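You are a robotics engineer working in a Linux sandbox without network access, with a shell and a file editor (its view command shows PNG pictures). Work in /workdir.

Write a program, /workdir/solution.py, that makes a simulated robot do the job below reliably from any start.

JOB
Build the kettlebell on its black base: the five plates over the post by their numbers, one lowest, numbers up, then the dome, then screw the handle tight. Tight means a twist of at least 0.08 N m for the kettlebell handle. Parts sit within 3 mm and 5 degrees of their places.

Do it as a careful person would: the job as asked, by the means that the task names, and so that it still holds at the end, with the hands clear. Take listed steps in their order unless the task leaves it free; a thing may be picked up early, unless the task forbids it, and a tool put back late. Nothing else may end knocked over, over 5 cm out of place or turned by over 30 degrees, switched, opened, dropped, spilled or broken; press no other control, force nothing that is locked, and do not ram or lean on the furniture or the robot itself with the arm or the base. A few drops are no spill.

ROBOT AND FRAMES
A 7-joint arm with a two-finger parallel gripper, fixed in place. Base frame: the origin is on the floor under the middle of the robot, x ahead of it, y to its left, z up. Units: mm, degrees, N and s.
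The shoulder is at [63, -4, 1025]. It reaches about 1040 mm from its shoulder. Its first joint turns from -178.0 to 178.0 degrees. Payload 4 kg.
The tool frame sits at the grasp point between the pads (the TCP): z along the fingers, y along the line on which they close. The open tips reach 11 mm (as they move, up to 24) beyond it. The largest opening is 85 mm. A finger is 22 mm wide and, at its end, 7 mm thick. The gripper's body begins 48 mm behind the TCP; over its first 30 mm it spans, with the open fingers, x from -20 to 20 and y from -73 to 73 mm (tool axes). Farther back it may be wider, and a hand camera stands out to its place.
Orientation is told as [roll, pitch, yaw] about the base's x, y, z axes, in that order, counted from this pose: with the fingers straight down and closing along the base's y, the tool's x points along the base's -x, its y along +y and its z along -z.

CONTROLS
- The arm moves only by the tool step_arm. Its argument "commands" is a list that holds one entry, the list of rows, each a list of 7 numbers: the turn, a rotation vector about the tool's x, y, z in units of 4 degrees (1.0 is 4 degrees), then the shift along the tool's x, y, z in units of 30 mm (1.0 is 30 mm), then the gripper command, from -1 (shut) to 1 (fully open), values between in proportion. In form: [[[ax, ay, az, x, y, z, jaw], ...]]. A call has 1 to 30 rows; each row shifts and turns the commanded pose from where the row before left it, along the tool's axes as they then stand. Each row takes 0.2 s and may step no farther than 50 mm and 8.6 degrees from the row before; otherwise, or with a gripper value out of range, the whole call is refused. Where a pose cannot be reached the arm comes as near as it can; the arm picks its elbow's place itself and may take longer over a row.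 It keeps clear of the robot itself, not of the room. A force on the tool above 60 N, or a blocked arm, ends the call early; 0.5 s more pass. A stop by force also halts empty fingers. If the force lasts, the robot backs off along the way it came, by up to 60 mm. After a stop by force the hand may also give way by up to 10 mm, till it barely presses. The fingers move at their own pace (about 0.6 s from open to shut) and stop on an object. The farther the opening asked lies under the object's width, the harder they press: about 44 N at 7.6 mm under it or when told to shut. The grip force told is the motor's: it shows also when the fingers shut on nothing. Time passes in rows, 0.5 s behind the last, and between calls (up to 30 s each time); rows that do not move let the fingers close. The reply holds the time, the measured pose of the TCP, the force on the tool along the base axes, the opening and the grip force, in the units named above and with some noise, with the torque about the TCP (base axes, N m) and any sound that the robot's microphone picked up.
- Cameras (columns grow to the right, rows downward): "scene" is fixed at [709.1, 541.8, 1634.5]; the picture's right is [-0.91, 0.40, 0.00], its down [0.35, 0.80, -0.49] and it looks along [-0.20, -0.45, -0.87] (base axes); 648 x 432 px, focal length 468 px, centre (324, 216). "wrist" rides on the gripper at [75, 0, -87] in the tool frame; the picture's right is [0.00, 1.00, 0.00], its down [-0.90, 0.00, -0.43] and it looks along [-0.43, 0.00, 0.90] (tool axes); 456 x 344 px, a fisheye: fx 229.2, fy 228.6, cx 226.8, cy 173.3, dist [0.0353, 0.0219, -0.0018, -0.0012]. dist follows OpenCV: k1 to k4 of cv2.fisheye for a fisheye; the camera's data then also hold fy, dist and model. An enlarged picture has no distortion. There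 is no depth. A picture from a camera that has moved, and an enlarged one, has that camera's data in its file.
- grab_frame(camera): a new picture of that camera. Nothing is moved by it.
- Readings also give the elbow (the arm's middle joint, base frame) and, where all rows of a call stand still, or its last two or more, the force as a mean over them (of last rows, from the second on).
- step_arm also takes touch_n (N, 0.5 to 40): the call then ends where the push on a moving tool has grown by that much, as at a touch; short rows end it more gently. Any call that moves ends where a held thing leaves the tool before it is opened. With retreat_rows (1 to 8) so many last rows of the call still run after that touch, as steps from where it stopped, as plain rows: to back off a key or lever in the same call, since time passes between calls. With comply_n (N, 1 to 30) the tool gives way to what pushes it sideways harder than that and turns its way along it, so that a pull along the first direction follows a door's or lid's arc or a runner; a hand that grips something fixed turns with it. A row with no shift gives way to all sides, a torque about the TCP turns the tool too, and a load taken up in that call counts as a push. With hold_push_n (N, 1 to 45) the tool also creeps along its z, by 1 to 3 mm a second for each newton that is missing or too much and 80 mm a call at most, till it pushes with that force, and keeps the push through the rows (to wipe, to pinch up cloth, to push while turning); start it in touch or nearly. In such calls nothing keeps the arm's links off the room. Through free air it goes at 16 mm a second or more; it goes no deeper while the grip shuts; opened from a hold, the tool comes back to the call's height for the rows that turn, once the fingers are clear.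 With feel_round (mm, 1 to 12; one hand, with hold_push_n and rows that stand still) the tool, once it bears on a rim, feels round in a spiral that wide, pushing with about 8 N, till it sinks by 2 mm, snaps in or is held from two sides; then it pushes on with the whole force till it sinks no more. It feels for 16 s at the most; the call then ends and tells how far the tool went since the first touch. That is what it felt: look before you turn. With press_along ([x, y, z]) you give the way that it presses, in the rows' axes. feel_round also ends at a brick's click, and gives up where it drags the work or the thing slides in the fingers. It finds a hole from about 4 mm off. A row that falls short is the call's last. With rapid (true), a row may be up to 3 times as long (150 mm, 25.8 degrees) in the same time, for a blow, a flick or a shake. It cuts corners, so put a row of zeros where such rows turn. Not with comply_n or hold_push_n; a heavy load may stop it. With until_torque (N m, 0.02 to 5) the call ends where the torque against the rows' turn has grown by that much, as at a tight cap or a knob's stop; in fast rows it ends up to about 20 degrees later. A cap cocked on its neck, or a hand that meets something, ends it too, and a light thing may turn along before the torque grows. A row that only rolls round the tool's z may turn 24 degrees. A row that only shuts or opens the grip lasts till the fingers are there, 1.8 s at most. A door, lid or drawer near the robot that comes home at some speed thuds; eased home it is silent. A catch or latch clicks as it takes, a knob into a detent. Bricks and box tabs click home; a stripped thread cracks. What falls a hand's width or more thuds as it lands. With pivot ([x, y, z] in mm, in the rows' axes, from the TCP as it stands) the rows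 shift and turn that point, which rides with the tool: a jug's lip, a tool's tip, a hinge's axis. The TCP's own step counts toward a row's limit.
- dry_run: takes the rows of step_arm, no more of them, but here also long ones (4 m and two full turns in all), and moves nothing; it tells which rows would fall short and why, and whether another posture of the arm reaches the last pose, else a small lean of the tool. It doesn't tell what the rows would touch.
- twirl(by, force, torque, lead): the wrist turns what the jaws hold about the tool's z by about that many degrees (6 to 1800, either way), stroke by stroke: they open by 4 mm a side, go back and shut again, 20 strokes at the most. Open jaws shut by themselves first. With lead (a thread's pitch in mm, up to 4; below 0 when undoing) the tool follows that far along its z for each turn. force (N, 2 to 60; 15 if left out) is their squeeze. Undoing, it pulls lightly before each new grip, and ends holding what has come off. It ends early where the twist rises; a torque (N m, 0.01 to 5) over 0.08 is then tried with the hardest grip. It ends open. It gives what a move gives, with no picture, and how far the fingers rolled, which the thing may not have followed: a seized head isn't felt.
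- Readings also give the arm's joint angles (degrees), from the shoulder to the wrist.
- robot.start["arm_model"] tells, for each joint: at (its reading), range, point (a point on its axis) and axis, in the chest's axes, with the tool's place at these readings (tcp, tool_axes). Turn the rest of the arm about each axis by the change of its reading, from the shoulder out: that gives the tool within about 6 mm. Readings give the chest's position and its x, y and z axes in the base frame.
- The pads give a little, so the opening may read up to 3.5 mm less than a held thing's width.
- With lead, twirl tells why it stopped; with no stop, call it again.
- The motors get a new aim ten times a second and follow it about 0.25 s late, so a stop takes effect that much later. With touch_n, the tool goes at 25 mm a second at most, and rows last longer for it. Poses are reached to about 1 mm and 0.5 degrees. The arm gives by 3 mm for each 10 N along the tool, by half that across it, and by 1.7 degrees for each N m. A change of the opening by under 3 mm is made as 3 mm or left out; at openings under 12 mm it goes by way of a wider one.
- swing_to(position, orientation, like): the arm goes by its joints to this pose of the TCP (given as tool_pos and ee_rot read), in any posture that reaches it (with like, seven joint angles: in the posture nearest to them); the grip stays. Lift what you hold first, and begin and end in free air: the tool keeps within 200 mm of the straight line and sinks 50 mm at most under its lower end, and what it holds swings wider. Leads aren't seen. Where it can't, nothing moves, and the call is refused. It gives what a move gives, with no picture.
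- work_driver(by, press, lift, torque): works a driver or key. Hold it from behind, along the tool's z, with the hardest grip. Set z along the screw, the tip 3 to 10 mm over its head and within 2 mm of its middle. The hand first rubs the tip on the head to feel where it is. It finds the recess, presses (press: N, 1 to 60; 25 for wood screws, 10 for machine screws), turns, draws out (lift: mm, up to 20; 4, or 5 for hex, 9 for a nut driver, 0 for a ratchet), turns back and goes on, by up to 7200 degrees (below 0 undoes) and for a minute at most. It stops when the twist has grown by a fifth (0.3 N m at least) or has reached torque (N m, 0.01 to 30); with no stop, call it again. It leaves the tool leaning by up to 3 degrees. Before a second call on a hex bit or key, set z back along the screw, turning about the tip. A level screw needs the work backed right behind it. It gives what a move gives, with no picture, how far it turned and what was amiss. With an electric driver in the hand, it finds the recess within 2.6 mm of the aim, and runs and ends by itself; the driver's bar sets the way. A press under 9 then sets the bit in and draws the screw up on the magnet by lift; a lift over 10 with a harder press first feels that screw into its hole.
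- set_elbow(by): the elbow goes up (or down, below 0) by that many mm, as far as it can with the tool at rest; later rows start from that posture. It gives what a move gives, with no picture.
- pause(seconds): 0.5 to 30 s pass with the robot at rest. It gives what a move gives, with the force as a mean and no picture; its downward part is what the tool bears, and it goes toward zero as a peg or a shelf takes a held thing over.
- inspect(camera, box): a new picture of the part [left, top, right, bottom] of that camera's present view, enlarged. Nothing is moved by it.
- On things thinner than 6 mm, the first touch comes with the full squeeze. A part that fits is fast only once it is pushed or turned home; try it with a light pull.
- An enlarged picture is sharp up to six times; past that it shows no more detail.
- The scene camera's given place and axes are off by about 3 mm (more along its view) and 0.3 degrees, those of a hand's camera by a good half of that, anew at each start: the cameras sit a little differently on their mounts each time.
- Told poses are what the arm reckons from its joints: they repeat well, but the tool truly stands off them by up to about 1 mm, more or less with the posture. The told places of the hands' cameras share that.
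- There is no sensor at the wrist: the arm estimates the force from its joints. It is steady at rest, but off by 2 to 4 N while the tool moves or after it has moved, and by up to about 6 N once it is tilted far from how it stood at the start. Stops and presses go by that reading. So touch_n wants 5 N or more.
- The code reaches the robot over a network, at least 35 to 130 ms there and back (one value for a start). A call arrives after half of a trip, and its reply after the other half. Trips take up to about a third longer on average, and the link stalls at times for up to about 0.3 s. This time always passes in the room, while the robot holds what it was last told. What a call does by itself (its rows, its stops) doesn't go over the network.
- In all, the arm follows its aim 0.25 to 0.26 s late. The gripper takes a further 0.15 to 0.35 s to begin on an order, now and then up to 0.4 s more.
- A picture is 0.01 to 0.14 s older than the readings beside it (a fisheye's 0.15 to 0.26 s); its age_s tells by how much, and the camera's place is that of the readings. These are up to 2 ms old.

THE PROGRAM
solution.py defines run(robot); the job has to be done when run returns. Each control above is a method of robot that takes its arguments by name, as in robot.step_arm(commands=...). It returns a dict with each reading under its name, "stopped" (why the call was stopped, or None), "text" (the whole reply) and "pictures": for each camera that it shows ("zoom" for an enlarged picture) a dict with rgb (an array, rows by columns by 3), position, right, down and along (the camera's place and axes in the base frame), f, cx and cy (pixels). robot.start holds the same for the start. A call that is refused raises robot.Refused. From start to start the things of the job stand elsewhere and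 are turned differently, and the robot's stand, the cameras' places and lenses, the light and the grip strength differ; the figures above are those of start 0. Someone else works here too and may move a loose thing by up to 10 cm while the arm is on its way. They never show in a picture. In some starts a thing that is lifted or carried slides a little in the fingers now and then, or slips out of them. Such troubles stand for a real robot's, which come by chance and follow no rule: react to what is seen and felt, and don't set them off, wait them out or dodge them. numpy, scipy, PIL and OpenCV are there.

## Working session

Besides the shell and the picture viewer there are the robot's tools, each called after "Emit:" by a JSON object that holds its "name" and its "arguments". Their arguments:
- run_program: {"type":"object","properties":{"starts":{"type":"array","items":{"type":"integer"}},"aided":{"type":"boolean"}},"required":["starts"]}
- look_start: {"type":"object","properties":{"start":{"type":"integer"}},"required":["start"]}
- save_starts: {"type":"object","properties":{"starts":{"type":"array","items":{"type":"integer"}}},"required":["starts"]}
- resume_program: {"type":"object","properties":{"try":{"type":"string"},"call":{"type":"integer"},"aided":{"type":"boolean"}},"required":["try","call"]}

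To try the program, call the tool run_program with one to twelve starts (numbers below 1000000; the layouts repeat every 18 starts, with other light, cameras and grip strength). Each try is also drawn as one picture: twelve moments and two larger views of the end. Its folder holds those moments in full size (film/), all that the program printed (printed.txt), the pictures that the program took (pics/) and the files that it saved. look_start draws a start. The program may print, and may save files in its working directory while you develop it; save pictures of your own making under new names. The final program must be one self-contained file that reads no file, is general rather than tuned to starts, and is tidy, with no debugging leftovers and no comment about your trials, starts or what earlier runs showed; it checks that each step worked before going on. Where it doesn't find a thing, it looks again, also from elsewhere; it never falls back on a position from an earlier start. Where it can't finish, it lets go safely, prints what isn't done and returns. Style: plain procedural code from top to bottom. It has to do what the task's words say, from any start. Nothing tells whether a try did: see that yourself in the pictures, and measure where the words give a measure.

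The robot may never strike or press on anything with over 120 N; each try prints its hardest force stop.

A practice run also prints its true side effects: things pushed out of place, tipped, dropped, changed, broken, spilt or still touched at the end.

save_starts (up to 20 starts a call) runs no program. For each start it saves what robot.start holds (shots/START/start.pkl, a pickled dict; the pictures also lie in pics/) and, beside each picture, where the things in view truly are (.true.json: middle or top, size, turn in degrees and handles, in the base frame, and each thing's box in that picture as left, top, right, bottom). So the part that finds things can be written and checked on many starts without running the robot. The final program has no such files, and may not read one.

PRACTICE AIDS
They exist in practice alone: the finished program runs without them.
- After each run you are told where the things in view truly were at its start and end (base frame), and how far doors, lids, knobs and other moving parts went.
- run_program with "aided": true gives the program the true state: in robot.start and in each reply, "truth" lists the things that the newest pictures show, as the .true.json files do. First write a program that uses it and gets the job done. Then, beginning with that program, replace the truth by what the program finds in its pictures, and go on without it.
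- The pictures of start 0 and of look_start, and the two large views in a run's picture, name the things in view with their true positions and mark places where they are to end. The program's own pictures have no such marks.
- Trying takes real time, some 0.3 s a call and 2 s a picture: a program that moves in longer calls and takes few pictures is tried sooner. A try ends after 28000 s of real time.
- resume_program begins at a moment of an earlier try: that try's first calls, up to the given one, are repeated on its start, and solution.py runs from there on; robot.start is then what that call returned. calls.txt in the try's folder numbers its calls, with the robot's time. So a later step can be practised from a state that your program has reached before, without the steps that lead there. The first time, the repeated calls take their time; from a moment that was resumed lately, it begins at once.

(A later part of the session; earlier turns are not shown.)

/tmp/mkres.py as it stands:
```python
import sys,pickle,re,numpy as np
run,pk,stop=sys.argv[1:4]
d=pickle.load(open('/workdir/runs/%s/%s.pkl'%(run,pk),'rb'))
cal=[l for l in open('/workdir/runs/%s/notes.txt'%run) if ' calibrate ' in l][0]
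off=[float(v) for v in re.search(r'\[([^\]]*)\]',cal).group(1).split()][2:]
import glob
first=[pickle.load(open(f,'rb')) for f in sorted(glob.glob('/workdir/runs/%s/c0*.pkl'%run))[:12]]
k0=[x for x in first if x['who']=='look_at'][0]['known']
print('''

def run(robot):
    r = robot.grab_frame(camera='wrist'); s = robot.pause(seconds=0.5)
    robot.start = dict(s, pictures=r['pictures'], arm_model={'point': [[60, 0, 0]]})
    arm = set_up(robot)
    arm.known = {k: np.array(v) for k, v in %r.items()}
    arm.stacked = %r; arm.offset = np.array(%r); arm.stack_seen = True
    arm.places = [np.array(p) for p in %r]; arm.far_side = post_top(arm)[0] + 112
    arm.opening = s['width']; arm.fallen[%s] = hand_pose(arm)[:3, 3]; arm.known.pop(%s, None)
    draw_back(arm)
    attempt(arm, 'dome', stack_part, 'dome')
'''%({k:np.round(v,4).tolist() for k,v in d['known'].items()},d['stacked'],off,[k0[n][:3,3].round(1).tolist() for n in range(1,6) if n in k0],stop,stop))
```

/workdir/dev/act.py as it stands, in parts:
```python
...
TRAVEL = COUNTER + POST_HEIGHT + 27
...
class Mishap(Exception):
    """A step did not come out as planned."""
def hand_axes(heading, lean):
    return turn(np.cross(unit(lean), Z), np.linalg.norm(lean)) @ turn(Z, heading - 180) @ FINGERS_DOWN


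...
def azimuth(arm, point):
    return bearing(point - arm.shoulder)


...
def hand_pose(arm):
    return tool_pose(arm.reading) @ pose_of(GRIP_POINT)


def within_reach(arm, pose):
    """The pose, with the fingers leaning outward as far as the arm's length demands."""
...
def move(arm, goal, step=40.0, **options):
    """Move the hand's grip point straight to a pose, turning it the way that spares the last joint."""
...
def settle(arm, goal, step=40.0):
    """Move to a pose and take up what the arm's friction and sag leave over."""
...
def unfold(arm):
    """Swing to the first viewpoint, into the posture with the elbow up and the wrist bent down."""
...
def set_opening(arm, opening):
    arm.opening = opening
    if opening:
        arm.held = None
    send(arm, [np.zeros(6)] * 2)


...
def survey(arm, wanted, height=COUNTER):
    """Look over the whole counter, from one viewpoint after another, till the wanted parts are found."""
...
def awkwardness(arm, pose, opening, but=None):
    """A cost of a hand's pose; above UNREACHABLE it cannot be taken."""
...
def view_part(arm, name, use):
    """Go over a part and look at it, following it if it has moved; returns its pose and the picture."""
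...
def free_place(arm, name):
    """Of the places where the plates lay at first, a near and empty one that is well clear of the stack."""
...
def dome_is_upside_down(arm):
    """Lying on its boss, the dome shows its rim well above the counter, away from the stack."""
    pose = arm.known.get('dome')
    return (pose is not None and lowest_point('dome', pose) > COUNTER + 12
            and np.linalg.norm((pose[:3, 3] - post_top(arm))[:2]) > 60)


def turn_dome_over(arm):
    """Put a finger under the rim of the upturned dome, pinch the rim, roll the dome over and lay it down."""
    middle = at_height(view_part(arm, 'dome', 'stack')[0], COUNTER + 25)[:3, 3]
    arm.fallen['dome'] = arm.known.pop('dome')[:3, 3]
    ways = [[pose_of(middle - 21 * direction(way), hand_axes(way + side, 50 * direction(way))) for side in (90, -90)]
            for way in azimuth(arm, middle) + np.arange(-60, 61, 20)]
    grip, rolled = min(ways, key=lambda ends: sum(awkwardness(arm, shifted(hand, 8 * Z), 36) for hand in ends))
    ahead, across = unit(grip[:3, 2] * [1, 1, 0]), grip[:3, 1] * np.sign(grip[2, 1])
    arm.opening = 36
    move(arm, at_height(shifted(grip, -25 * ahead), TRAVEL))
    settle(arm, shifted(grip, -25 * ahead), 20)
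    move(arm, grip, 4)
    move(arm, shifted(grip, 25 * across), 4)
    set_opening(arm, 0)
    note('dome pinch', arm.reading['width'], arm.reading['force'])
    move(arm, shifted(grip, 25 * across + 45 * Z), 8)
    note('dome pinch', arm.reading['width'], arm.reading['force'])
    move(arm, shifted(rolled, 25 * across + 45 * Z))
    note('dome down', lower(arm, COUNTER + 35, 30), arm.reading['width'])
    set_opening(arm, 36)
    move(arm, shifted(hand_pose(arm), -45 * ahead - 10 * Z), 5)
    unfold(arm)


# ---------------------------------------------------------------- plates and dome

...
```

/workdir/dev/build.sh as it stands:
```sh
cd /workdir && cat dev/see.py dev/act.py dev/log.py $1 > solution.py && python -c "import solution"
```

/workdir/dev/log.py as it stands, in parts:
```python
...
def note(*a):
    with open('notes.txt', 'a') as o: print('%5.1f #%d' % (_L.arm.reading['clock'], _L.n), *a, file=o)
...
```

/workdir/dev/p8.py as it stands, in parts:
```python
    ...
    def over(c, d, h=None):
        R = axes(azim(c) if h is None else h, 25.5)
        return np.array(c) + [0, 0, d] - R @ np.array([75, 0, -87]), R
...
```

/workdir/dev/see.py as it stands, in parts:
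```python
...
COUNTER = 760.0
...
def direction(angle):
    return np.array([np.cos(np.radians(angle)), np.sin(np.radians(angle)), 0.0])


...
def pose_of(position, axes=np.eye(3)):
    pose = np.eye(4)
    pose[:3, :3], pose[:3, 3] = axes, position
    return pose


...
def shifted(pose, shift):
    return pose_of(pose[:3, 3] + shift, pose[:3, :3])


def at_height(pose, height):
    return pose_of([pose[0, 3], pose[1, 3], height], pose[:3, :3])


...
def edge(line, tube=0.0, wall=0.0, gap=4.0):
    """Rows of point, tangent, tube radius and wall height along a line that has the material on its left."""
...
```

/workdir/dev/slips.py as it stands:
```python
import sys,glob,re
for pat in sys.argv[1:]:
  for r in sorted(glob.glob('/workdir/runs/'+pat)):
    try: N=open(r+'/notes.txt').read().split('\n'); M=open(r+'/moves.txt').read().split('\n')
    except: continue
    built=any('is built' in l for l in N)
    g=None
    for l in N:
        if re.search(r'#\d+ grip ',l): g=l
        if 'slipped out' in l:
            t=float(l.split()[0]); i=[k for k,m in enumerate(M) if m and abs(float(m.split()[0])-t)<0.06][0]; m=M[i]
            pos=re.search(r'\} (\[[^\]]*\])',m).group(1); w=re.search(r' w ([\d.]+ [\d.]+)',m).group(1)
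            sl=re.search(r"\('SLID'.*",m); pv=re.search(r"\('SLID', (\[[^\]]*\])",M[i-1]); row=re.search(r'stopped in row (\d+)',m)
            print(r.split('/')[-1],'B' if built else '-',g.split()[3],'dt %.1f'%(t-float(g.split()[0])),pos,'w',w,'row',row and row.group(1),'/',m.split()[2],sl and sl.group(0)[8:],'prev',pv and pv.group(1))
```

View /workdir/runs/025_start83/film.png

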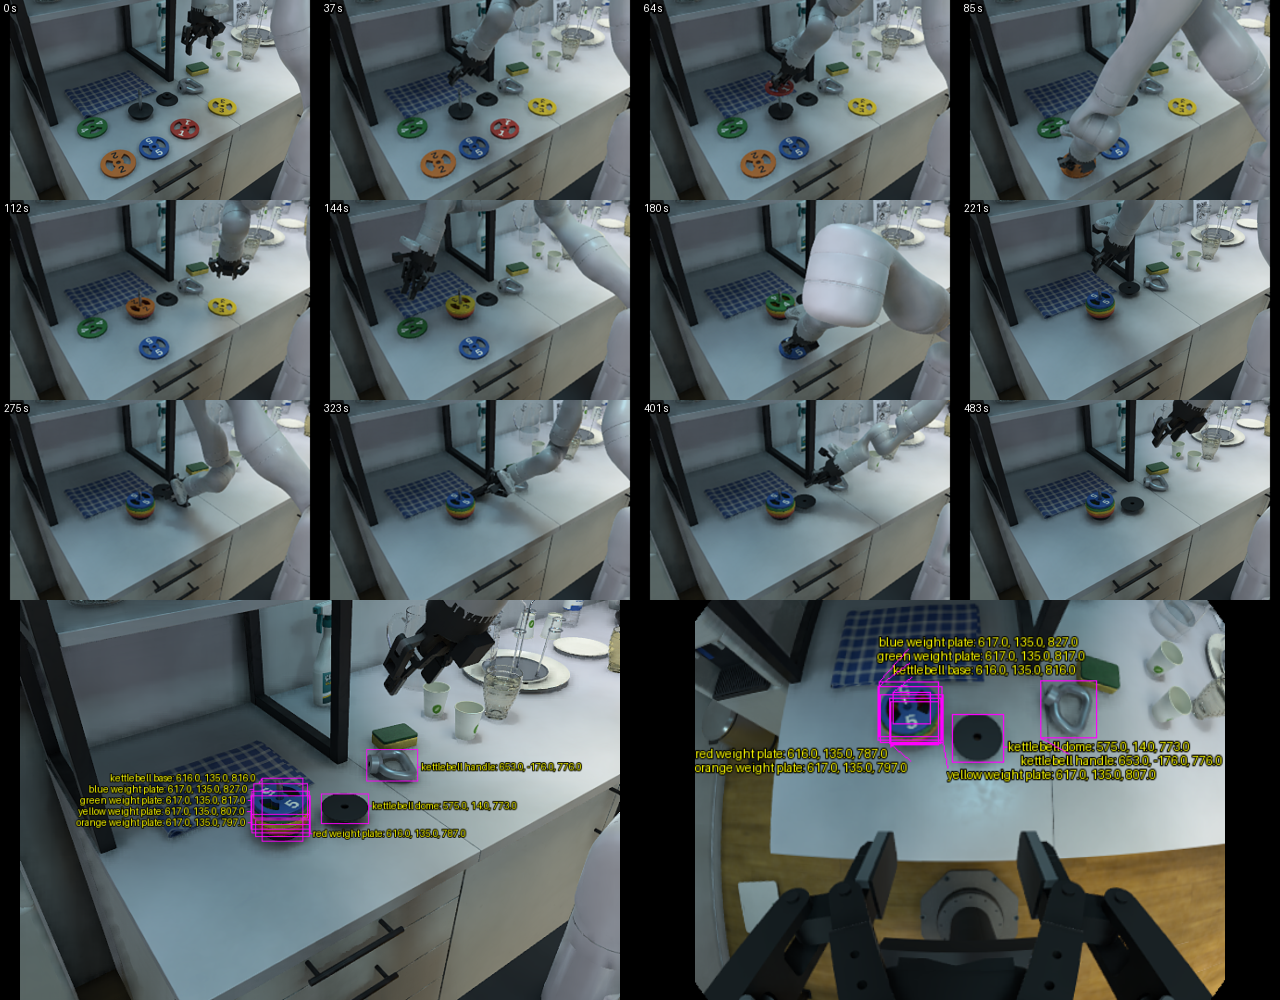

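```bash
cd /workdir && python dev/slips.py '01[6-9]*' '02[1-3]*' | cut -c1-170
```

```text
016_start56 B 4 dt 3.9 [694.2, 219.3, 919.2] w 0.0 27.4 row 5 / 13  [3.0, 25.5, -132.6], 0) ['heard: thud'] prev [1.7, -2.0, 0.6]
016_start56 B 4 dt 4.0 [699.1, 219.9, 920.3] w 0.0 28.4 row 6 / 11  [11.2, 39.8, -133.6], 0) ['heard: thud'] prev [1.6, -1.5, 0.6]
016_start56 B handle dt 3.2 [656.9, -150.2, 814.0] w 0.0 28.3 row 6 / 13  [40.3, -3.5, -26.3], 98) [] prev [1.2, -2.1, 0.3]
016_start62 - 4 dt 6.6 [628.6, 158.6, 919.2] w 0.0 19.2 row 19 / 22  [1.2, 89.3, -129.4], 4) [] prev [-0.6, -1.4, 0.4]
016_start66 B 2 dt 2.3 [439.2, 354.2, 918.9] w 23.7 0.1 row 9 / 9  [1.6, -0.2, -130.4], 2) ['heard: thud'] prev None
016_start66 B 3 dt 1.8 [449.1, -95.6, 900.3] w 0.0 22.9 row 7 / 9  [-0.6, 1.2, -113.8], 0) [] prev None
016_start68 B 1 dt 1.6 [538.1, -63.8, 876.1] w 0.0 22.6 row 6 / 9  [1.5, -1.1, -89.9], 0) [] prev None
016_start69 - 1 dt 2.3 [524.6, 63.7, 919.1] w 0.0 26.4 row 9 / 9  [-41.3, -17.8, -112.9], 10) [] prev None
016_start69 - 1 dt 1.3 [473.1, 31.9, 852.6] w 15.6 2.6 row 5 / 9  [-1.5, 1.8, -67.0], 0) [] prev None
016_start69 - 2 dt 1.3 [479.8, 349.1, 852.5] w 0.0 26.7 row 5 / 9  [1.1, -0.9, -66.6], 0) [] prev None
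016_start69 - 3 dt 1.4 [498.9, -103.7, 867.1] w 0.0 23.1 row 5 / 9  [0.7, 0.5, -81.2], 0) [] prev None
016_start69 - 4 dt 4.2 [680.7, 163.0, 918.1] w 24.2 1.0 row 8 / 8  [-9.1, 24.6, -80.3], 0) [] prev [0.8, -0.4, -0.1]
017_start73 - 1 dt 1.6 [566.1, 44.6, 889.9] w 0.0 22.0 row 6 / 9  [-4.5, -6.0, -92.0], 16) [] prev None
017_start73 - 2 dt 1.3 [562.7, 131.5, 871.5] w 13.9 2.3 row 5 / 9  [0.4, -4.5, -67.6], 23) [] prev None
017_start73 - 2 dt 3.7 [612.4, 93.9, 922.3] w 0.0 23.0 row 4 / 6  [-44.4, 31.2, -116.8], 23) [] prev [-0.5, 0.3, -0.4]
017_start73 - 3 dt 5.3 [597.9, 8.7, 917.4] w 0.0 20.0 row 12 / 13  [0.2, -27.3, -109.8], 24) [] prev [0.8, -0.8, -0.4]
017_start75 - 2 dt 1.3 [500.6, 302.9, 852.7] w 0.0 20.1 row 5 / 9  [3.1, 0.5, -66.6], 0) [] prev None
017_start79 - 3 dt 13.9 [708.6, 102.6, 839.7] w 23.6 0.0 row 21 / 25  [-0.5, 1.6, -6.3], 0) [] prev [0.3, 2.2, 0.2]
017_start79 - 5 dt 2.0 [600.3, 102.0, 927.5] w 0.0 17.1 row 8 / 9  [-14.0, 25.3, -139.0], 10) [] prev None
018_start72 - 1 dt 16.8 [539.2, -62.4, 832.4] w 15.7 2.8 row 6 / 7  [-13.1, 108.1, -55.0], 173) [] prev [0.1, -0.2, 0.4]
018_start72 - 1 dt 1.5 [522.2, 58.2, 857.0] w 0.0 19.0 row 5 / 9  [-2.8, -0.8, -74.4], 180) [] prev None
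018_start72 - 1 dt 4.3 [522.7, 43.8, 918.2] w 0.0 20.1 row 6 / 30  [-13.6, 3.1, -133.6], 180) ['heard: thud'] prev [-0.9, -0.8, -3.2]
018_start72 - 1 dt 1.3 [537.7, -79.5, 859.9] w 0.0 20.0 row 5 / 9  [-2.3, -0.3, -69.5], 6) [] prev None
018_start78 - 1 dt 1.7 [468.8, 30.2, 876.1] w 0.0 30.4 row 6 / 9  [-1.0, -1.8, -90.7], 0) [] prev None
018_start78 - 1 dt 1.4 [555.9, 146.8, 905.6] w 0.0 19.2 row 5 / 8  [-2.6, 5.2, -62.4], 71) [] prev None
018_start78 - 2 dt 1.3 [455.5, 370.7, 852.6] w 0.0 14.5 row 5 / 9  [-0.4, -1.0, -67.0], 0) [] prev None
018_start78 - 2 dt 1.9 [601.3, 111.2, 920.7] w 0.0 30.8 row 8 / 8  [-13.7, 1.9, -102.1], 0) [] prev None
018_start78 - 2 dt 7.7 [438.3, -25.3, 810.9] w 0.0 30.8 row 7 / 8  [2.1, -0.4, -25.7], 0) [] prev [1.6, -2.5, -0.3]
018_start78 - 3 dt 1.7 [559.7, 114.8, 922.6] w 0.0 30.2 row 7 / 7  [11.4, -9.4, -96.4], 0) [] prev None
018_start80 - 3 dt 5.2 [561.0, 27.7, 920.0] w 0.0 35.2 row 13 / 21  [-1.3, -25.7, -132.9], 0) ['heard: thud'] prev [-0.0, -0.3, 0.6]
018_start80 - 4 dt 1.7 [595.9, 264.7, 924.1] w 0.0 34.9 row 7 / 7  [2.0, 1.2, -88.3], 0) [] prev None
019_start75 B 1 dt 1.7 [512.7, -19.5, 875.8] w 0.0 20.7 row 6 / 9  [-2.9, 3.8, -89.6], 0) [] prev None
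019_start75 B 3 dt 5.2 [623.6, 22.9, 919.3] w 16.1 3.0 row 11 / 15  [-20.9, -25.9, -132.9], 0) [] prev [0.3, -0.5, -4.3]
019_start79 B 1 dt 4.5 [689.8, 87.7, 917.9] w 0.0 17.3 row 8 / 10  [-55.9, -31.8, -120.4], 14) ['heard: thud'] prev [0.7, 0.1, 0.6]
019_start79 B 2 dt 1.5 [539.6, 309.3, 866.5] w 20.4 2.5 row 5 / 9  [-0.8, -1.4, -80.4], 0) [] prev None
019_start79 B 4 dt 2.2 [719.4, 250.3, 913.7] w 0.0 17.1 row 8 / 9  [-0.3, 2.9, -128.0], 0) ['heard: thud'] prev None
019_start82 - 4 dt 1.4 [690.1, 340.4, 851.5] w 0.0 20.5 row 5 / 9  [-2.7, -0.9, -65.7], 0) [] prev None
022_start37 B dome dt 2.9 [599.3, -127.0, 861.6] w 0.0 2.9 row 5 / 5  [1.3, 3.3, -62.5], 0) [] prev [-0.0, 0.0, -0.3]
022_start62 B handle dt 1.5 [504.6, -199.9, 868.3] w 0.0 17.5 row 6 / 8  [-4.8, -2.4, -81.4], 98) [] prev None
022_start69 B dome dt 5.1 [675.5, 80.7, 926.9] w 10.5 3.0 row 6 / 6  [-1.1, -17.1, -128.2], 0) [] prev [-0.1, 0.6, 0.1]
022_start75 B 4 dt 1.4 [658.5, 264.4, 846.6] w 0.0 20.2 row 5 / 5  [3.2, -0.3, -59.2], 1) [] prev None
022_start75 B 4 dt 1.3 [661.0, 265.6, 844.0] w 23.5 0.0 row 4 / 5  [2.1, 2.4, -57.3], 0) [] prev None
022_start78 B 2 dt 1.6 [455.6, 371.1, 845.9] w 0.0 30.5 row 5 / 5  [-0.6, -1.3, -59.8], 0) [] prev None
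022_start78 B 3 dt 1.3 [442.5, -186.8, 845.5] w 22.4 2.0 row 5 / 5  [-3.2, -2.6, -59.6], 0) [] prev None
022_start78 B handle dt 1.2 [469.9, -161.5, 924.5] w 0.0 30.4 row 5 / 6  [0.9, -1.6, -69.8], 0) [] prev None
022_start79 B 2 dt 1.3 [539.5, 310.0, 845.8] w 0.0 16.8 row 5 / 5  [-0.3, 0.9, -59.8], 0) [] prev None
022_start79 B handle dt 1.4 [532.3, -217.7, 854.8] w 0.0 15.4 row 5 / 8  [0.6, 1.3, -67.7], 98) [] prev None
023_start81 B handle dt 1.3 [500.5, -214.8, 929.7] w 0.0 34.7 row 5 / 6  [0.6, 4.0, -74.8], 0) [] prev None
023_start81 B handle dt 1.7 [557.9, -65.4, 901.0] w 0.0 34.4 row 6 / 8  [-18.0, -7.4, -112.6], 98) [] prev None
```

```bash
cd /workdir && python - <<'E'
s=open('dev/act.py').read()
a=s.index('def turn_dome_over'); b=s.index('# ---------------------------------------------------------------- plates and dome')
s=s[:a]+'''def turn_dome_over(arm):
    """Put a finger under the rim of the upturned dome, pinch the rim, stand the dome on edge and tip it over."""
    middle = at_height(view_part(arm, 'dome', 'stack')[0], COUNTER)[:3, 3]
    arm.fallen['dome'] = arm.known.pop('dome')[:3, 3]
    path = [(-46, 25, 50), (-21, 25, 50), (-5, 44, 50), (-30, 60, 35), (-50, 70, 18), (-70, 73, 0), (-15, 70, 0)]
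    ways = [[pose_of(middle + ahead * direction(way) + height * Z, hand_axes(way + side, lean * direction(way)))
             for ahead, height, lean in path]
            for way, side in product(azimuth(arm, middle) + np.arange(-60, 61, 20), (90, -90))]
    hands = min(ways, key=lambda hands: sum(awkwardness(arm, shifted(hand, 8 * Z), 36) for hand in hands))
    arm.opening = 36
    move(arm, at_height(hands[0], TRAVEL))
    settle(arm, hands[0], 20)
    for hand, opening in zip(hands[1:], (36, 0, 0, 0, 36, 36)):
        move(arm, within_reach(arm, hand), 5)
        set_opening(arm, opening)
        note('dome pinch', arm.reading['width'], arm.reading['force'])
    unfold(arm)


'''+s[b:]
open('dev/act.py','w').write(s)
E
sh dev/build.sh /tmp/res.py
```

```text
(no output)
```

Emit:
{"name": "resume_program", "arguments": {"try": "019_start83", "call": 134, "aided": true}}

```text
start 83: the program ran to its end; ended at 650 s after 328 calls; force stops 0; side effects: kb dome on the floor; picture: runs/026_start83/film.png
truly, at the start (base frame, mm): kettlebell base middle [616.0, 135.0, 816.0], turned -101.0 degrees; red weight plate middle [449.0, 54.0, 765.0], turned 32.0 degrees; orange weight plate middle [441.0, 325.0, 765.0], turned -97.0 degrees; yellow weight plate middle [465.0, -151.0, 765.0], turned -139.0 degrees; green weight plate middle [645.0, 322.0, 765.0], turned 5.0 degrees; blue weight plate middle [434.0, 196.0, 765.0], turned -92.0 degrees; kettlebell dome middle [635.0, -4.0, 773.0], turned -88.0 degrees; kettlebell handle middle [647.0, -133.0, 776.0], turned 2.0 degrees; sponge middle [740.0, -260.0, 776.0]; top left drawer unit drawer middle [589.0, 150.0, 648.0], slid to 0.0 (shut 0.0, open 455.0); tea towel middle [821.0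, 163.0, 763.0], its own corners [[707.0, -4.0, 761.0], [711.0, -3.0, 763.0], [710.0, 4.0, 764.0], [710.0, 9.0, 766.0]], 26% lying open; used paper cup middle [670.0, -430.0, 799.0], turned -70.0 degrees
truly, at the end (base frame, mm): kettlebell base middle [616.0, 135.0, 816.0], turned -101.0 degrees; red weight plate middle [616.0, 134.0, 787.0], turned 105.0 degrees; orange weight plate middle [617.0, 135.0, 797.0], turned -77.0 degrees; yellow weight plate middle [617.0, 134.0, 807.0], turned -76.0 degrees; green weight plate middle [617.0, 134.0, 817.0], turned -76.0 degrees; blue weight plate middle [617.0, 134.0, 827.0], turned -76.0 degrees; kettlebell handle middle [653.0, -176.0, 776.0], turned -24.0 degrees; glass storage jar middle [883.0, 312.0, 1242.0], turned 3.0 degrees; tea towel middle [821.0, 163.0, 763.0], its own corners [[707.0, -4.0, 761.0], [711.0, -3.0, 763.0], [710.0, 4.0, 764.0], [710.0, 9.0, 766.0]], 26% lying open; top left drawer unit drawer middle [589.0, 150.0, 648.0], slid to 0.0 (shut 0.0, open 455.0)
truly, parts that move: top left drawer unit drawer slides from 0 (shut) to 455 (open) mm: 0 at the start, 0 to 0 on the way, 0 at the end; spray bottle trigger turns from 0 (shut) to 20 (open) degrees: -0 at the start, -0 to -0 on the way, -0 at the end; second left drawer unit drawer slides from 0 (shut) to 455 (open) mm: 0 at the start, 0 to 0 on the way, 0 at the end; third left drawer unit drawer slides from 0 (shut) to 455 (open) mm: 0 at the start, 0 to 0 on the way, 0 at the end; left counter cupboard door turns from 0 (shut) to 108 (open) degrees: 0 at the start, 0 to 0 on the way, 0 at the end
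dome: the grip on dome failed
dome: the grip on dome failed
dome: the grip on dome failed
dome: the grip on dome failed
dome: cannot find ['dome']
dome: cannot find ['dome']
dome: cannot find ['dome']
dome: cannot find ['dome']
dome: cannot find ['dome']
```

```bash
cd /workdir && cut -c1-170 runs/026_start83/notes.txt | head -40; python /tmp/mkres.py 019_start82 c039 "'dome'" > /tmp/res.py; sh dev/build.sh /tmp/res.py
```

```text
228.0 #2 search dome 0.43 [686. -47. 765.]
228.0 #4 lead dome [632. -18. 870.] True 0.8 (array([676.7, -45. , 786.4]), 3)
234.1 #5 look dome 25 0.96 (array([675.5, -46. , 789.8]), 5)
243.0 #5 dome pinch 35.7 [-1.9, 1.9, 0.6]
246.6 #5 dome pinch 12.0 [-0.8, 2.3, -0.1]
249.8 #5 dome pinch 11.5 [0.9, 1.2, -7.1]
252.8 #5 dome pinch 11.5 [1.1, 0.7, -2.7]
257.0 #5 dome pinch 36.3 [0.8, 1.0, -1.1]
261.4 #5 dome pinch 36.3 [-1.7, 1.7, 0.1]
271.4 #7 search dome 0.56 [606. -19. 765.]
271.4 #9 lead dome [591. -14. 786.] True 0.88 (array([594.2, -14.2, 789.1]), 2)
276.6 #10 look dome 25 0.98 (array([594.6, -15. , 789.9]), 5)
276.6 #10 choice dome 28 stack 0 41.0
279.2 #11 free dome 0.94 [594.5 -15.  789. ] 4.5
279.2 #11 close dome 0.94 [594.5 -15.  789. ]
282.3 #11 touch dome 0.4
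284.1 #11 grip dome 0.0 40.5 [ 0.5 -0.2  2.6]
284.1 #11 PRINT dome: the grip on dome failed
289.5 #12 look dome 25 0.98 (array([594.3, -15.3, 789.6]), 5)
301.1 #12 dome pinch 35.9 [-1.7, -0.8, 0.2]
304.9 #12 dome pinch 12.4 [-2.0, -0.8, -2.1]
308.1 #12 dome pinch 12.0 [0.2, 2.1, -5.0]
311.1 #12 dome pinch 11.5 [0.1, 1.5, -6.8]
314.7 #12 dome pinch 36.3 [-1.0, -0.1, -2.1]
318.9 #12 dome pinch 36.3 [0.0, -1.1, -1.1]
327.1 #14 search dome 0.54 [ 548. -108.  765.]
327.1 #16 lead dome [542. -99. 775.] True 0.87 (array([538.8, -98. , 788.8]), 2)
332.3 #17 look dome 25 0.99 (array([539.5, -98.2, 789.4]), 4)
332.3 #17 choice dome 28 stack 0 44.1
335.0 #18 free dome 0.95 [539.4 -98.2 789. ] 4.4
335.0 #18 close dome 0.95 [539.4 -98.2 789. ]
339.0 #18 touch dome -0.4
340.8 #18 grip dome 0.0 40.5 [0.5 0.1 1.9]
340.8 #18 PRINT dome: the grip on dome failed
346.0 #19 look dome 25 0.99 (array([539.3, -99.1, 789.5]), 4)
355.8 #19 dome pinch 35.9 [-1.0, 0.9, -0.8]
359.4 #19 dome pinch 12.4 [-1.5, 0.9, -2.5]
362.8 #19 dome pinch 12.4 [0.4, 1.1, -8.3]
365.8 #19 dome pinch 12.4 [-0.6, 0.3, -5.1]
369.2 #19 dome pinch 35.7 [-1.1, 1.5, -1.3]
```

Emit:
{"name": "resume_program", "arguments": {"try": "019_start82", "call": 160, "aided": true}}

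```text
start 82: the program ran to its end; ended at 532 s after 189 calls; force stops 0; side effects: none; picture: runs/027_start82/film.png
truly, at the start (base frame, mm): kettlebell base middle [681.0, 183.0, 816.0], turned -153.0 degrees; red weight plate middle [511.0, 75.0, 765.0], turned -96.0 degrees; orange weight plate middle [528.0, 395.0, 765.0], turned 36.0 degrees; yellow weight plate middle [505.0, -154.0, 765.0], turned 139.0 degrees; green weight plate middle [694.0, 343.0, 765.0], turned -83.0 degrees; blue weight plate middle [484.0, 224.0, 765.0], turned -91.0 degrees; kettlebell dome middle [650.0, 27.0, 773.0], turned 157.0 degrees; kettlebell handle middle [742.0, -112.0, 813.0], turned 0.0 degrees
truly, at the end (base frame, mm): kettlebell base middle [681.0, 183.0, 816.0], turned -153.0 degrees; red weight plate middle [680.0, 183.0, 787.0], turned -74.0 degrees; orange weight plate middle [681.0, 184.0, 797.0], turned -74.0 degrees; yellow weight plate middle [680.0, 183.0, 807.0], turned 106.0 degrees; green weight plate middle [680.0, 183.0, 817.0], turned -73.0 degrees; blue weight plate middle [681.0, 183.0, 827.0], turned -74.0 degrees; kettlebell dome middle [680.0, 183.0, 845.0], turned 123.0 degrees; kettlebell handle middle [742.0, -112.0, 813.0], turned 0.0 degrees; tea towel middle [871.0, 213.0, 763.0], its own corners [[757.0, 46.0, 761.0], [761.0, 47.0, 763.0], [760.0, 54.0, 764.0], [760.0, 59.0, 766.0]], 26% lying open; tea tin middle [902.0, 72.0, 1216.0], turned -80.0 degrees; lid middle [902.0, 72.0, 1267.0], turned -80.0 degrees; sponge middle [790.0, -210.0, 776.0]
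truly, parts that move: top left drawer unit drawer slides from 0 (shut) to 455 (open) mm: 0 at the start, 0 to 0 on the way, 0 at the end
dome: the grip on dome failed
dome: the grip on dome failed
dome: the grip on dome failed
```

```bash
cd /workdir && python - <<'E'
s=open('dev/act.py').read()
a=s.index('def turn_dome_over'); b=s.index('# ---------------------------------------------------------------- plates and dome')
s=s[:a]+'''def turn_dome_over(arm):
    """Pinch the rim of the upturned dome, draw it nearer and tip it over its far edge."""
    middle = at_height(view_part(arm, 'dome', 'stack')[0], COUNTER)[:3, 3]
    arm.fallen['dome'] = arm.known.pop('dome')[:3, 3]
    drawn = np.clip(np.linalg.norm((middle - arm.shoulder)[:2]) - 480, 0, 120)
    path = [(-46, 25, 50), (-21, 25, 50), (-5, 44, 50), (-5 - drawn, 45, 50), (8 - drawn, 56, 35), (27 - drawn, 66, 18),
            (49 - drawn, 70, 0), (76 - drawn, 64, -22), (100 - drawn, 100, -22)]
    ways = [[pose_of(middle + ahead * direction(way) + height * Z, hand_axes(way + side, lean * direction(way)))
             for ahead, height, lean in path]
            for way, side in product(azimuth(arm, middle) + np.arange(-60, 61, 20), (90, -90))]
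    hands = min(ways, key=lambda hands: sum(awkwardness(arm, shifted(hand, 8 * Z), 36) for hand in hands))
    arm.opening = 36
    move(arm, at_height(hands[0], TRAVEL))
    settle(arm, hands[0], 20)
    for hand, opening in zip(hands[1:], (36, 0, 0, 0, 0, 0, 36, 36)):
        move(arm, within_reach(arm, hand), 5)
        set_opening(arm, opening)
        note('dome pinch', arm.reading['width'], arm.reading['force'])
    unfold(arm)
    survey(arm, ['dome'])
    if dome_is_upside_down(arm):
        raise Mishap('the dome still lies upside down')


'''+s[b:]
open('dev/act.py','w').write(s)
E
sh dev/build.sh /tmp/res.py
```

```text
(no output)
```

Emit:
{"name": "resume_program", "arguments": {"try": "019_start82", "call": 160, "aided": true}}

```text
start 82: the program ran to its end; ended at 371 s after 73 calls; force stops 0; side effects: none; picture: runs/028_start82/film.png
truly, at the start (base frame, mm): kettlebell base middle [681.0, 183.0, 816.0], turned -153.0 degrees; red weight plate middle [511.0, 75.0, 765.0], turned -96.0 degrees; orange weight plate middle [528.0, 395.0, 765.0], turned 36.0 degrees; yellow weight plate middle [505.0, -154.0, 765.0], turned 139.0 degrees; green weight plate middle [694.0, 343.0, 765.0], turned -83.0 degrees; blue weight plate middle [484.0, 224.0, 765.0], turned -91.0 degrees; kettlebell dome middle [650.0, 27.0, 773.0], turned 157.0 degrees; kettlebell handle middle [742.0, -112.0, 813.0], turned 0.0 degrees
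truly, at the end (base frame, mm): kettlebell base middle [681.0, 183.0, 816.0], turned -153.0 degrees; red weight plate middle [680.0, 183.0, 787.0], turned -74.0 degrees; orange weight plate middle [681.0, 184.0, 797.0], turned -74.0 degrees; yellow weight plate middle [680.0, 183.0, 807.0], turned 106.0 degrees; green weight plate middle [680.0, 183.0, 817.0], turned -73.0 degrees; blue weight plate middle [681.0, 183.0, 827.0], turned -74.0 degrees; kettlebell dome middle [680.0, 183.0, 845.0], turned 123.0 degrees; kettlebell handle middle [742.0, -112.0, 813.0], turned 0.0 degrees; tea towel middle [871.0, 213.0, 763.0], its own corners [[757.0, 46.0, 761.0], [761.0, 47.0, 763.0], [760.0, 54.0, 764.0], [760.0, 59.0, 766.0]], 26% lying open; tea tin middle [902.0, 72.0, 1216.0], turned -80.0 degrees; lid middle [902.0, 72.0, 1267.0], turned -80.0 degrees; sponge middle [790.0, -210.0, 776.0]
truly, parts that move: top left drawer unit drawer slides from 0 (shut) to 455 (open) mm: 0 at the start, 0 to 0 on the way, 0 at the end
dome: the arm fell short of a pose
drawing back: the arm fell short of a pose
```

```bash
cd /workdir && cut -c1-170 runs/028_start82/notes.txt | head -20; python /tmp/mkres.py 019_start83 c030 "'dome'" > /tmp/res.py; sh dev/build.sh /tmp/res.py
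```

```text
272.1 #2 search dome 0.5 [654.  -1. 765.]
277.1 #5 search dome 0.62 [674.   7. 765.]
284.1 #8 search dome 0.65 [674. -14. 765.]
284.1 #10 lead dome [619.  29. 837.] True 0.75 (array([656.1,  -1.1, 788.6]), 0)
284.1 #11 lead dome [587.  49. 876.] True 0.73 (array([656.4,  -1.3, 788.2]), 0)
284.1 #12 lead dome [643.  25. 802.] True 0.76 (array([656.6,  -1.6, 787.9]), 0)
295.8 #13 look dome 25 0.95 (array([657.3,  -1.2, 788.2]), 5)
304.3 #13 dome pinch 36.4 [-2.9, -0.1, 0.7]
307.9 #13 dome pinch 12.1 [-3.1, -0.1, 0.2]
315.4 #13 dome pinch 12.1 [-1.2, 1.3, 0.9]
318.1 #13 dome pinch 11.5 [-3.5, -1.7, -4.1]
321.0 #13 dome pinch 11.5 [-2.5, -2.2, 0.9]
324.0 #13 dome pinch 11.5 [-3.1, -3.0, 6.3]
326.3 #13 PRINT dome: the arm fell short of a pose
330.6 #13 PRINT drawing back: the arm fell short of a pose
336.9 #15 search dome 0.99 [657.  -7. 764.]
340.4 #16 look dome 25 0.98 (array([658.4,  -7.1, 763.5]), 2)
340.4 #16 choice dome 28 stack 0 18.1
342.3 #17 free dome 0.94 [657.8  -7.2 764.5] 1.4
342.3 #17 close dome 0.94 [657.6  -7.1 764.9]
```

Emit:
{"name": "resume_program", "arguments": {"try": "019_start83", "call": 134, "aided": true}}

```text
start 83: the program ran to its end; ended at 371 s after 104 calls; force stops 0; side effects: none; picture: runs/029_start83/film.png
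truly, at the start (base frame, mm): kettlebell base middle [616.0, 135.0, 816.0], turned -101.0 degrees; red weight plate middle [449.0, 54.0, 765.0], turned 32.0 degrees; orange weight plate middle [441.0, 325.0, 765.0], turned -97.0 degrees; yellow weight plate middle [465.0, -151.0, 765.0], turned -139.0 degrees; green weight plate middle [645.0, 322.0, 765.0], turned 5.0 degrees; blue weight plate middle [434.0, 196.0, 765.0], turned -92.0 degrees; kettlebell dome middle [635.0, -4.0, 773.0], turned -88.0 degrees; kettlebell handle middle [647.0, -133.0, 776.0], turned 2.0 degrees; sponge middle [740.0, -260.0, 776.0]; top left drawer unit drawer middle [589.0, 150.0, 648.0], slid to 0.0 (shut 0.0, open 455.0); tea towel middle [821.0, 163.0, 763.0], its own corners [[707.0, -4.0, 761.0], [711.0, -3.0, 763.0], [710.0, 4.0, 764.0], [710.0, 9.0, 766.0]], 26% lying open; used paper cup middle [670.0, -430.0, 799.0], turned -70.0 degrees
truly, at the end (base frame, mm): kettlebell base middle [616.0, 135.0, 816.0], turned -101.0 degrees; red weight plate middle [616.0, 134.0, 787.0], turned 105.0 degrees; orange weight plate middle [617.0, 135.0, 797.0], turned -77.0 degrees; yellow weight plate middle [617.0, 134.0, 807.0], turned -76.0 degrees; green weight plate middle [617.0, 134.0, 817.0], turned -76.0 degrees; blue weight plate middle [616.0, 135.0, 827.0], turned -76.0 degrees; kettlebell dome middle [615.0, 135.0, 845.0], turned -94.0 degrees; kettlebell handle middle [653.0, -176.0, 776.0], turned -24.0 degrees; tea towel middle [821.0, 163.0, 763.0], its own corners [[707.0, -4.0, 761.0], [711.0, -3.0, 763.0], [710.0, 4.0, 764.0], [710.0, 9.0, 766.0]], 26% lying open; top left drawer unit drawer middle [589.0, 150.0, 648.0], slid to 0.0 (shut 0.0, open 455.0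); second left drawer unit drawer middle [589.0, 150.0, 519.0], slid to 0.0 (shut 0.0, open 455.0); sponge middle [740.0, -260.0, 776.0]; glass storage jar middle [883.0, 312.0, 1242.0], turned 3.0 degrees
truly, parts that move: top left drawer unit drawer slides from 0 (shut) to 455 (open) mm: 0 at the start, 0 to 0 on the way, 0 at the end; spray bottle trigger turns from 0 (shut) to 20 (open) degrees: -0 at the start, -0 to -0 on the way, -0 at the end; second left drawer unit drawer slides from 0 (shut) to 455 (open) mm: 0 at the start, 0 to 0 on the way, 0 at the end; third left drawer unit drawer slides from 0 (shut) to 455 (open) mm: 0 at the start, 0 to 0 on the way, 0 at the end
dome: stopped in row 7: the arm was blocked (forearm on something outside); the commanded pose is now the measured one
drawing back: stopped in row 3: the arm was blocked (forearm on something outside); the commanded pose is now the measured one
drawing back: stopped in row 4: the arm was blocked; the commanded pose is now the measured one
dome: stopped in row 2: the arm was blocked; the commanded pose is now the measured one
dome: stopped in row 2: the arm was blocked (forearm on something outside); the commanded pose is now the measured one
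dome: the arm fell short of a pose
drawing back: the arm fell short of a pose
```

```bash
cd /workdir && cut -c1-150 runs/029_start83/notes.txt | head -36; awk '$1>320 && $1<332' runs/028_start82/moves.txt | cut -c1-260; echo; grep -B2 -m2 "blocked" runs/029_start83/moves.txt | cut -c1-240
```

```text
228.0 #2 search dome 0.43 [686. -48. 765.]
228.0 #4 lead dome [632. -18. 870.] True 0.78 (array([674.1, -44.3, 792.5]), 0)
234.5 #5 look dome 25 0.99 (array([675.8, -45.6, 789.8]), 4)
246.4 #5 dome pinch 35.9 [-0.4, 2.4, -0.4]
250.0 #5 dome pinch 12.4 [0.1, 0.9, -0.2]
256.8 #5 dome pinch 11.5 [3.6, -0.2, 0.1]
259.6 #5 dome pinch 11.5 [-1.8, 1.0, -3.1]
262.6 #5 dome pinch 11.1 [-2.4, 3.6, 0.7]
265.6 #5 dome pinch 11.1 [-5.7, 2.0, 11.1]
267.5 #5 PRINT dome: stopped in row 7: the arm was blocked (forearm on something outside); the commanded pose is now the measured one
270.4 #5 PRINT drawing back: stopped in row 3: the arm was blocked (forearm on something outside); the commanded pose is now the measured one
273.0 #5 PRINT drawing back: stopped in row 4: the arm was blocked; the commanded pose is now the measured one
276.5 #5 PRINT dome: stopped in row 2: the arm was blocked; the commanded pose is now the measured one
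279.7 #5 PRINT dome: stopped in row 2: the arm was blocked (forearm on something outside); the commanded pose is now the measured one
285.3 #7 search dome 0.55 [604.  23. 765.]
285.3 #9 lead dome [595.  26. 775.] True 0.89 (array([592.1,  25. , 787.1]), 3)
290.8 #10 look dome 25 0.95 (array([592. ,  24.2, 789.7]), 4)
302.3 #10 dome pinch 35.7 [-1.3, -0.5, -1.4]
305.9 #10 dome pinch 12.0 [-2.8, -0.6, -1.8]
310.3 #10 dome pinch 12.0 [-1.0, 1.7, -0.7]
313.1 #10 dome pinch 12.0 [-0.2, -1.6, -5.6]
316.1 #10 dome pinch 11.5 [-0.5, -1.1, -4.0]
319.1 #10 dome pinch 11.5 [-2.0, -2.1, 5.3]
321.2 #10 PRINT dome: the arm fell short of a pose
324.9 #10 PRINT drawing back: the arm fell short of a pose
331.3 #12 search dome 0.35 [ 768. -285.  765.]
331.3 #14 lead dome [608.  68. 802.] True 0.83 (array([609.3,  58.9, 800.7]), 54)
338.6 #15 look dome 25 0.89 (array([608.2,  58.5, 801.7]), 55)
338.6 #15 choice dome 24 stack 35 22.2
340.9 #16 free dome 0.91 [608.1  58.6 801.5] 55.5
340.9 #16 close dome 0.91 [608.1  58.6 801.5]
346.9 #16 touch dome -0.9
348.8 #16 grip dome 39.9 40.5 [ 0.8 -1.3  1. ]
354.1 #17 held dome 0.99 [-0.7  0.   0.7] [ 2.4 -1.2 -3.5]
354.1 #17 slide 1.0 1.2
354.1 #18 look 5 25 0.0 None
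320.1 step_arm 7 {} [608.3, -85.9, 849.4] [-18.1, 0.2, 150.1] F [-2.6, -2.0, 0.5] T [0.17, -0.16, -0.08] w 11.5 26.8 [-26.2, 42.7, -12.6, 86.2, -12.3, 48.2, -4.7] None  []
321.0 step_arm 2 {} [608.3, -85.8, 849.4] [-18.1, 0.2, 150.1] F [-2.5, -2.2, 0.9] T [0.17, -0.19, -0.1] w 11.5 26.7 [-26.2, 42.7, -12.6, 86.2, -12.3, 48.2, -4.7] None  []
323.0 step_arm 7 {} [624.0, -61.3, 858.3] [0.1, 0.4, 149.4] F [-3.1, -3.1, 6.4] T [-0.13, -0.05, 0.03] w 11.5 27.0 [-6.1, 44.3, 0.1, 75.8, 0.2, 59.5, -24.5] None  []
324.0 step_arm 2 {} [624.0, -61.3, 858.3] [0.1, 0.4, 149.4] F [-3.1, -3.0, 6.3] T [-0.11, -0.04, 0.02] w 11.5 26.8 [-6.1, 44.3, 0.1, 75.8, 0.2, 59.5, -24.5] None  []
326.3 step_arm 9 {} [646.2, -24.8, 856.6] [21.9, 1.2, 150.4] F [6.0, 0.7, 21.4] T [-0.18, -0.2, 0.26] w 11.5 27.2 [10.7, 56.3, 9.4, 55.3, 10.9, 80.6, -37.3] None  []
328.1 step_arm 2 {} [646.3, -24.7, 856.4] [21.9, 1.1, 150.5] F [0.0, 0.4, -0.9] T [0.07, -0.04, 0.06] w 23.6 0.3 [10.7, 56.3, 9.4, 55.2, 10.9, 80.6, -37.2] None  []
330.6 step_arm 6 {} [641.2, -27.4, 903.4] [21.9, -0.4, 150.1] F [-0.1, 0.0, -0.8] T [-0.15, -0.21, 0.03] w 23.6 0.0 [9.8, 54.1, 9.4, 51.1, 10.4, 87.9, -34.8] None  []

264.6 step_arm 7 {} [624.7, 4.6, 859.3] [0.3, 0.0, -134.1] F [-5.7, 2.1, 11.2] T [-0.05, 0.24, 0.06] w 11.1 22.4 [-8.5, 45.5, -16.9, 75.9, 14.0, 60.5, 35.5] None  []
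265.6 step_arm 2 {} [624.7, 4.6, 859.3] [0.3, 0.0, -134.1] F [-5.7, 2.0, 11.1] T [-0.05, 0.22, 0.05] w 11.1 22.9 [-8.6, 45.4, -16.9, 75.9, 14.0, 60.5, 35.5] None  []
267.5 step_arm 8 {} [640.0, -13.5, 863.1] [-17.0, -0.1, -133.5] F [-2.6, 0.3, 8.2] T [0.17, 0.28, 0.23] w 10.1 22.6 [-14.4, 58.8, -21.0, 50.3, 6.6, 85.8, 46.3] stopped in row 7: the arm was blocked (forearm on something outside); the comman
269.3 step_arm 2 {} [639.6, -13.5, 863.4] [-17.1, -0.2, -133.5] F [-2.8, -0.2, 0.3] T [0.14, 0.01, 0.09] w 22.9 1.1 [-14.4, 58.6, -21.0, 50.5, 6.5, 85.8, 46.2] None  ['the forearm leant on something, up to 49 N', 'hardest press of base, tru
270.4 step_arm 5 {} [634.5, -12.8, 865.2] [-17.9, -0.7, -133.4] F [-0.1, -0.1, -1.0] T [0.15, 0.15, 0.16] w 22.9 0.0 [-14.4, 58.4, -21.1, 50.7, 6.3, 86.7, 46.2] stopped in row 3: the arm was blocked (forearm on something outside); the comma
```

```bash
cd /workdir && python - <<'E'
s=open('dev/act.py').read()
a=s.index('    drawn = np.clip('); b=s.index('    hands = min(ways')
s=s[:a]+'''    path = [(0, -46, 25, 50), (0, -21, 25, 50), (0, -5, 44, 50), (0.4, -10, 56, 35), (0.8, -10, 67, 18), (1, 0, 75, 0),
            (1, 27, 73, -22), (1, 50, 110, -22)]
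    shift = free_place(arm, 'dome') - middle
    ways = [[pose_of(middle + share * shift + ahead * direction(way) + height * Z,
                     hand_axes(way + side, lean * direction(way))) for share, ahead, height, lean in path]
            for way, side in product(azimuth(arm, middle) + np.arange(-60, 61, 20), (90, -90))]
'''+s[b:]
s=s.replace("(36, 0, 0, 0, 0, 0, 36, 36)","(36, 0, 0, 0, 0, 36, 36)")
s=s.replace("""    unfold(arm)
    survey(arm, ['dome'])""","""    arm.fallen['dome'] = middle + shift
    unfold(arm)
    survey(arm, ['dome'])""")
s=s.replace("draw it nearer and tip it over its far edge","draw it to a free place and tip it over its far edge")
open('dev/act.py','w').write(s)
E
sh dev/build.sh /tmp/res.py
```

```text
(no output)
```

Emit:
{"name": "resume_program", "arguments": {"try": "019_start83", "call": 134, "aided": true}}

```text
start 83: the program ran to its end; ended at 685 s after 287 calls; force stops 0; side effects: none; picture: runs/030_start83/film.png
truly, at the start (base frame, mm): kettlebell base middle [616.0, 135.0, 816.0], turned -101.0 degrees; red weight plate middle [449.0, 54.0, 765.0], turned 32.0 degrees; orange weight plate middle [441.0, 325.0, 765.0], turned -97.0 degrees; yellow weight plate middle [465.0, -151.0, 765.0], turned -139.0 degrees; green weight plate middle [645.0, 322.0, 765.0], turned 5.0 degrees; blue weight plate middle [434.0, 196.0, 765.0], turned -92.0 degrees; kettlebell dome middle [635.0, -4.0, 773.0], turned -88.0 degrees; kettlebell handle middle [647.0, -133.0, 776.0], turned 2.0 degrees; sponge middle [740.0, -260.0, 776.0]; top left drawer unit drawer middle [589.0, 150.0, 648.0], slid to 0.0 (shut 0.0, open 455.0); tea towel middle [821.0, 163.0, 763.0], its own corners [[707.0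, -4.0, 761.0], [711.0, -3.0, 763.0], [710.0, 4.0, 764.0], [710.0, 9.0, 766.0]], 26% lying open; used paper cup middle [670.0, -430.0, 799.0], turned -70.0 degrees
truly, at the end (base frame, mm): kettlebell base middle [616.0, 135.0, 816.0], turned -101.0 degrees; red weight plate middle [616.0, 134.0, 787.0], turned 105.0 degrees; orange weight plate middle [617.0, 135.0, 797.0], turned -77.0 degrees; yellow weight plate middle [617.0, 134.0, 807.0], turned -76.0 degrees; green weight plate middle [617.0, 134.0, 817.0], turned -76.0 degrees; blue weight plate middle [617.0, 134.0, 827.0], turned -76.0 degrees; kettlebell dome middle [456.0, -110.0, 773.0], turned 167.0 degrees; kettlebell handle middle [653.0, -176.0, 776.0], turned -24.0 degrees; sponge middle [740.0, -260.0, 776.0]; top left drawer unit drawer middle [589.0, 150.0, 648.0], slid to 0.0 (shut 0.0, open 455.0); used paper cup middle [670.0, -430.0, 799.0], turned -70.0 degrees
truly, parts that move: top left drawer unit drawer slides from 0 (shut) to 455 (open) mm: 0 at the start, 0 to 0 on the way, 0 at the end; spray bottle trigger turns from 0 (shut) to 20 (open) degrees: -0 at the start, -0 to -0 on the way, -0 at the end; second left drawer unit drawer slides from 0 (shut) to 455 (open) mm: 0 at the start, 0 to 0 on the way, 0 at the end; third left drawer unit drawer slides from 0 (shut) to 455 (open) mm: 0 at the start, 0 to 0 on the way, 0 at the end
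dome: the grip on dome failed
dome: the dome still lies upside down
dome: the grip on dome failed
dome: the dome still lies upside down
dome: the grip on dome failed
dome: the dome still lies upside down
dome: the grip on dome failed
dome: stopped in row 5: the held thing left the tool; the commanded pose is now the measured one
dome: the grip on dome failed
```

```bash
cd /workdir && cut -c1-170 runs/030_start83/notes.txt | head -16; python /tmp/mkres.py 019_start82 c039 "'dome'" > /tmp/res.py; sh dev/build.sh /tmp/res.py
```

```text
228.0 #2 search dome 0.43 [686. -47. 765.]
228.0 #4 lead dome [632. -18. 870.] True 0.79 (array([676.2, -44.9, 787.5]), 3)
233.9 #5 look dome 25 0.96 (array([675.8, -45.7, 789.8]), 5)
243.9 #5 dome pinch 35.7 [0.2, 2.6, -0.8]
247.3 #5 dome pinch 12.0 [0.3, 2.3, -1.5]
253.1 #5 dome pinch 11.5 [2.3, 1.1, -3.2]
258.7 #5 dome pinch 11.5 [1.7, 1.7, -4.5]
262.3 #5 dome pinch 11.1 [0.6, 2.2, -3.2]
266.7 #5 dome pinch 36.3 [-3.1, 1.6, 0.8]
270.3 #5 dome pinch 35.9 [-1.0, -0.8, -1.8]
285.8 #7 search dome 0.58 [ 440. -106.  765.]
285.8 #9 lead dome [438. -99. 775.] True 0.93 (array([436.4, -92.8, 784.2]), 31)
291.5 #10 look dome 25 0.95 (array([436.3, -96.3, 789. ]), 4)
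291.5 #10 choice dome 29 stack 0 44.0
296.0 #11 free dome 0.91 [436.3 -96.4 788.6] 4.5
296.0 #11 close dome 0.91 [436.3 -96.4 788.6]
```

Emit:
{"name": "resume_program", "arguments": {"try": "019_start82", "call": 160, "aided": true}}

```text
start 82: the program ran to its end; ended at 417 s after 103 calls; force stops 0; side effects: none; picture: runs/031_start82/film.png
truly, at the start (base frame, mm): kettlebell base middle [681.0, 183.0, 816.0], turned -153.0 degrees; red weight plate middle [511.0, 75.0, 765.0], turned -96.0 degrees; orange weight plate middle [528.0, 395.0, 765.0], turned 36.0 degrees; yellow weight plate middle [505.0, -154.0, 765.0], turned 139.0 degrees; green weight plate middle [694.0, 343.0, 765.0], turned -83.0 degrees; blue weight plate middle [484.0, 224.0, 765.0], turned -91.0 degrees; kettlebell dome middle [650.0, 27.0, 773.0], turned 157.0 degrees; kettlebell handle middle [742.0, -112.0, 813.0], turned 0.0 degrees
truly, at the end (base frame, mm): kettlebell base middle [681.0, 183.0, 816.0], turned -153.0 degrees; red weight plate middle [680.0, 183.0, 787.0], turned -74.0 degrees; orange weight plate middle [681.0, 184.0, 797.0], turned -74.0 degrees; yellow weight plate middle [680.0, 183.0, 807.0], turned 106.0 degrees; green weight plate middle [680.0, 183.0, 817.0], turned -73.0 degrees; blue weight plate middle [681.0, 183.0, 827.0], turned -74.0 degrees; kettlebell dome middle [681.0, 184.0, 845.0], turned -127.0 degrees; kettlebell handle middle [742.0, -112.0, 813.0], turned 0.0 degrees; tea towel middle [871.0, 213.0, 763.0], its own corners [[757.0, 46.0, 761.0], [761.0, 47.0, 763.0], [760.0, 54.0, 764.0], [760.0, 59.0, 766.0]], 26% lying open; tea tin middle [902.0, 72.0, 1216.0], turned -80.0 degrees; lid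 middle [902.0, 72.0, 1267.0], turned -80.0 degrees; sponge middle [790.0, -210.0, 776.0]
dome: the dome still lies upside down
```

```bash
cd /workdir && python /tmp/mkres.py 019_start83 c030 "'dome'" > /tmp/res.py; cat >> /tmp/res.py <<'E'
_so = set_opening
def set_opening(arm, o):
    import sys
    _so(arm, o)
    if sys._getframe(1).f_code.co_name == 'turn_dome_over':
        r = arm.robot.grab_frame(camera='scene')
        t = {t['name']: t for t in r.get('truth') or []}.get('kettlebell dome')
        note('TRUE', np.round(hand_pose(arm)[:3, 3]), t and (t['centre'], t['tilt']))
TRIES = 1
E
sh dev/build.sh /tmp/res.py
```

```text
(no output)
```

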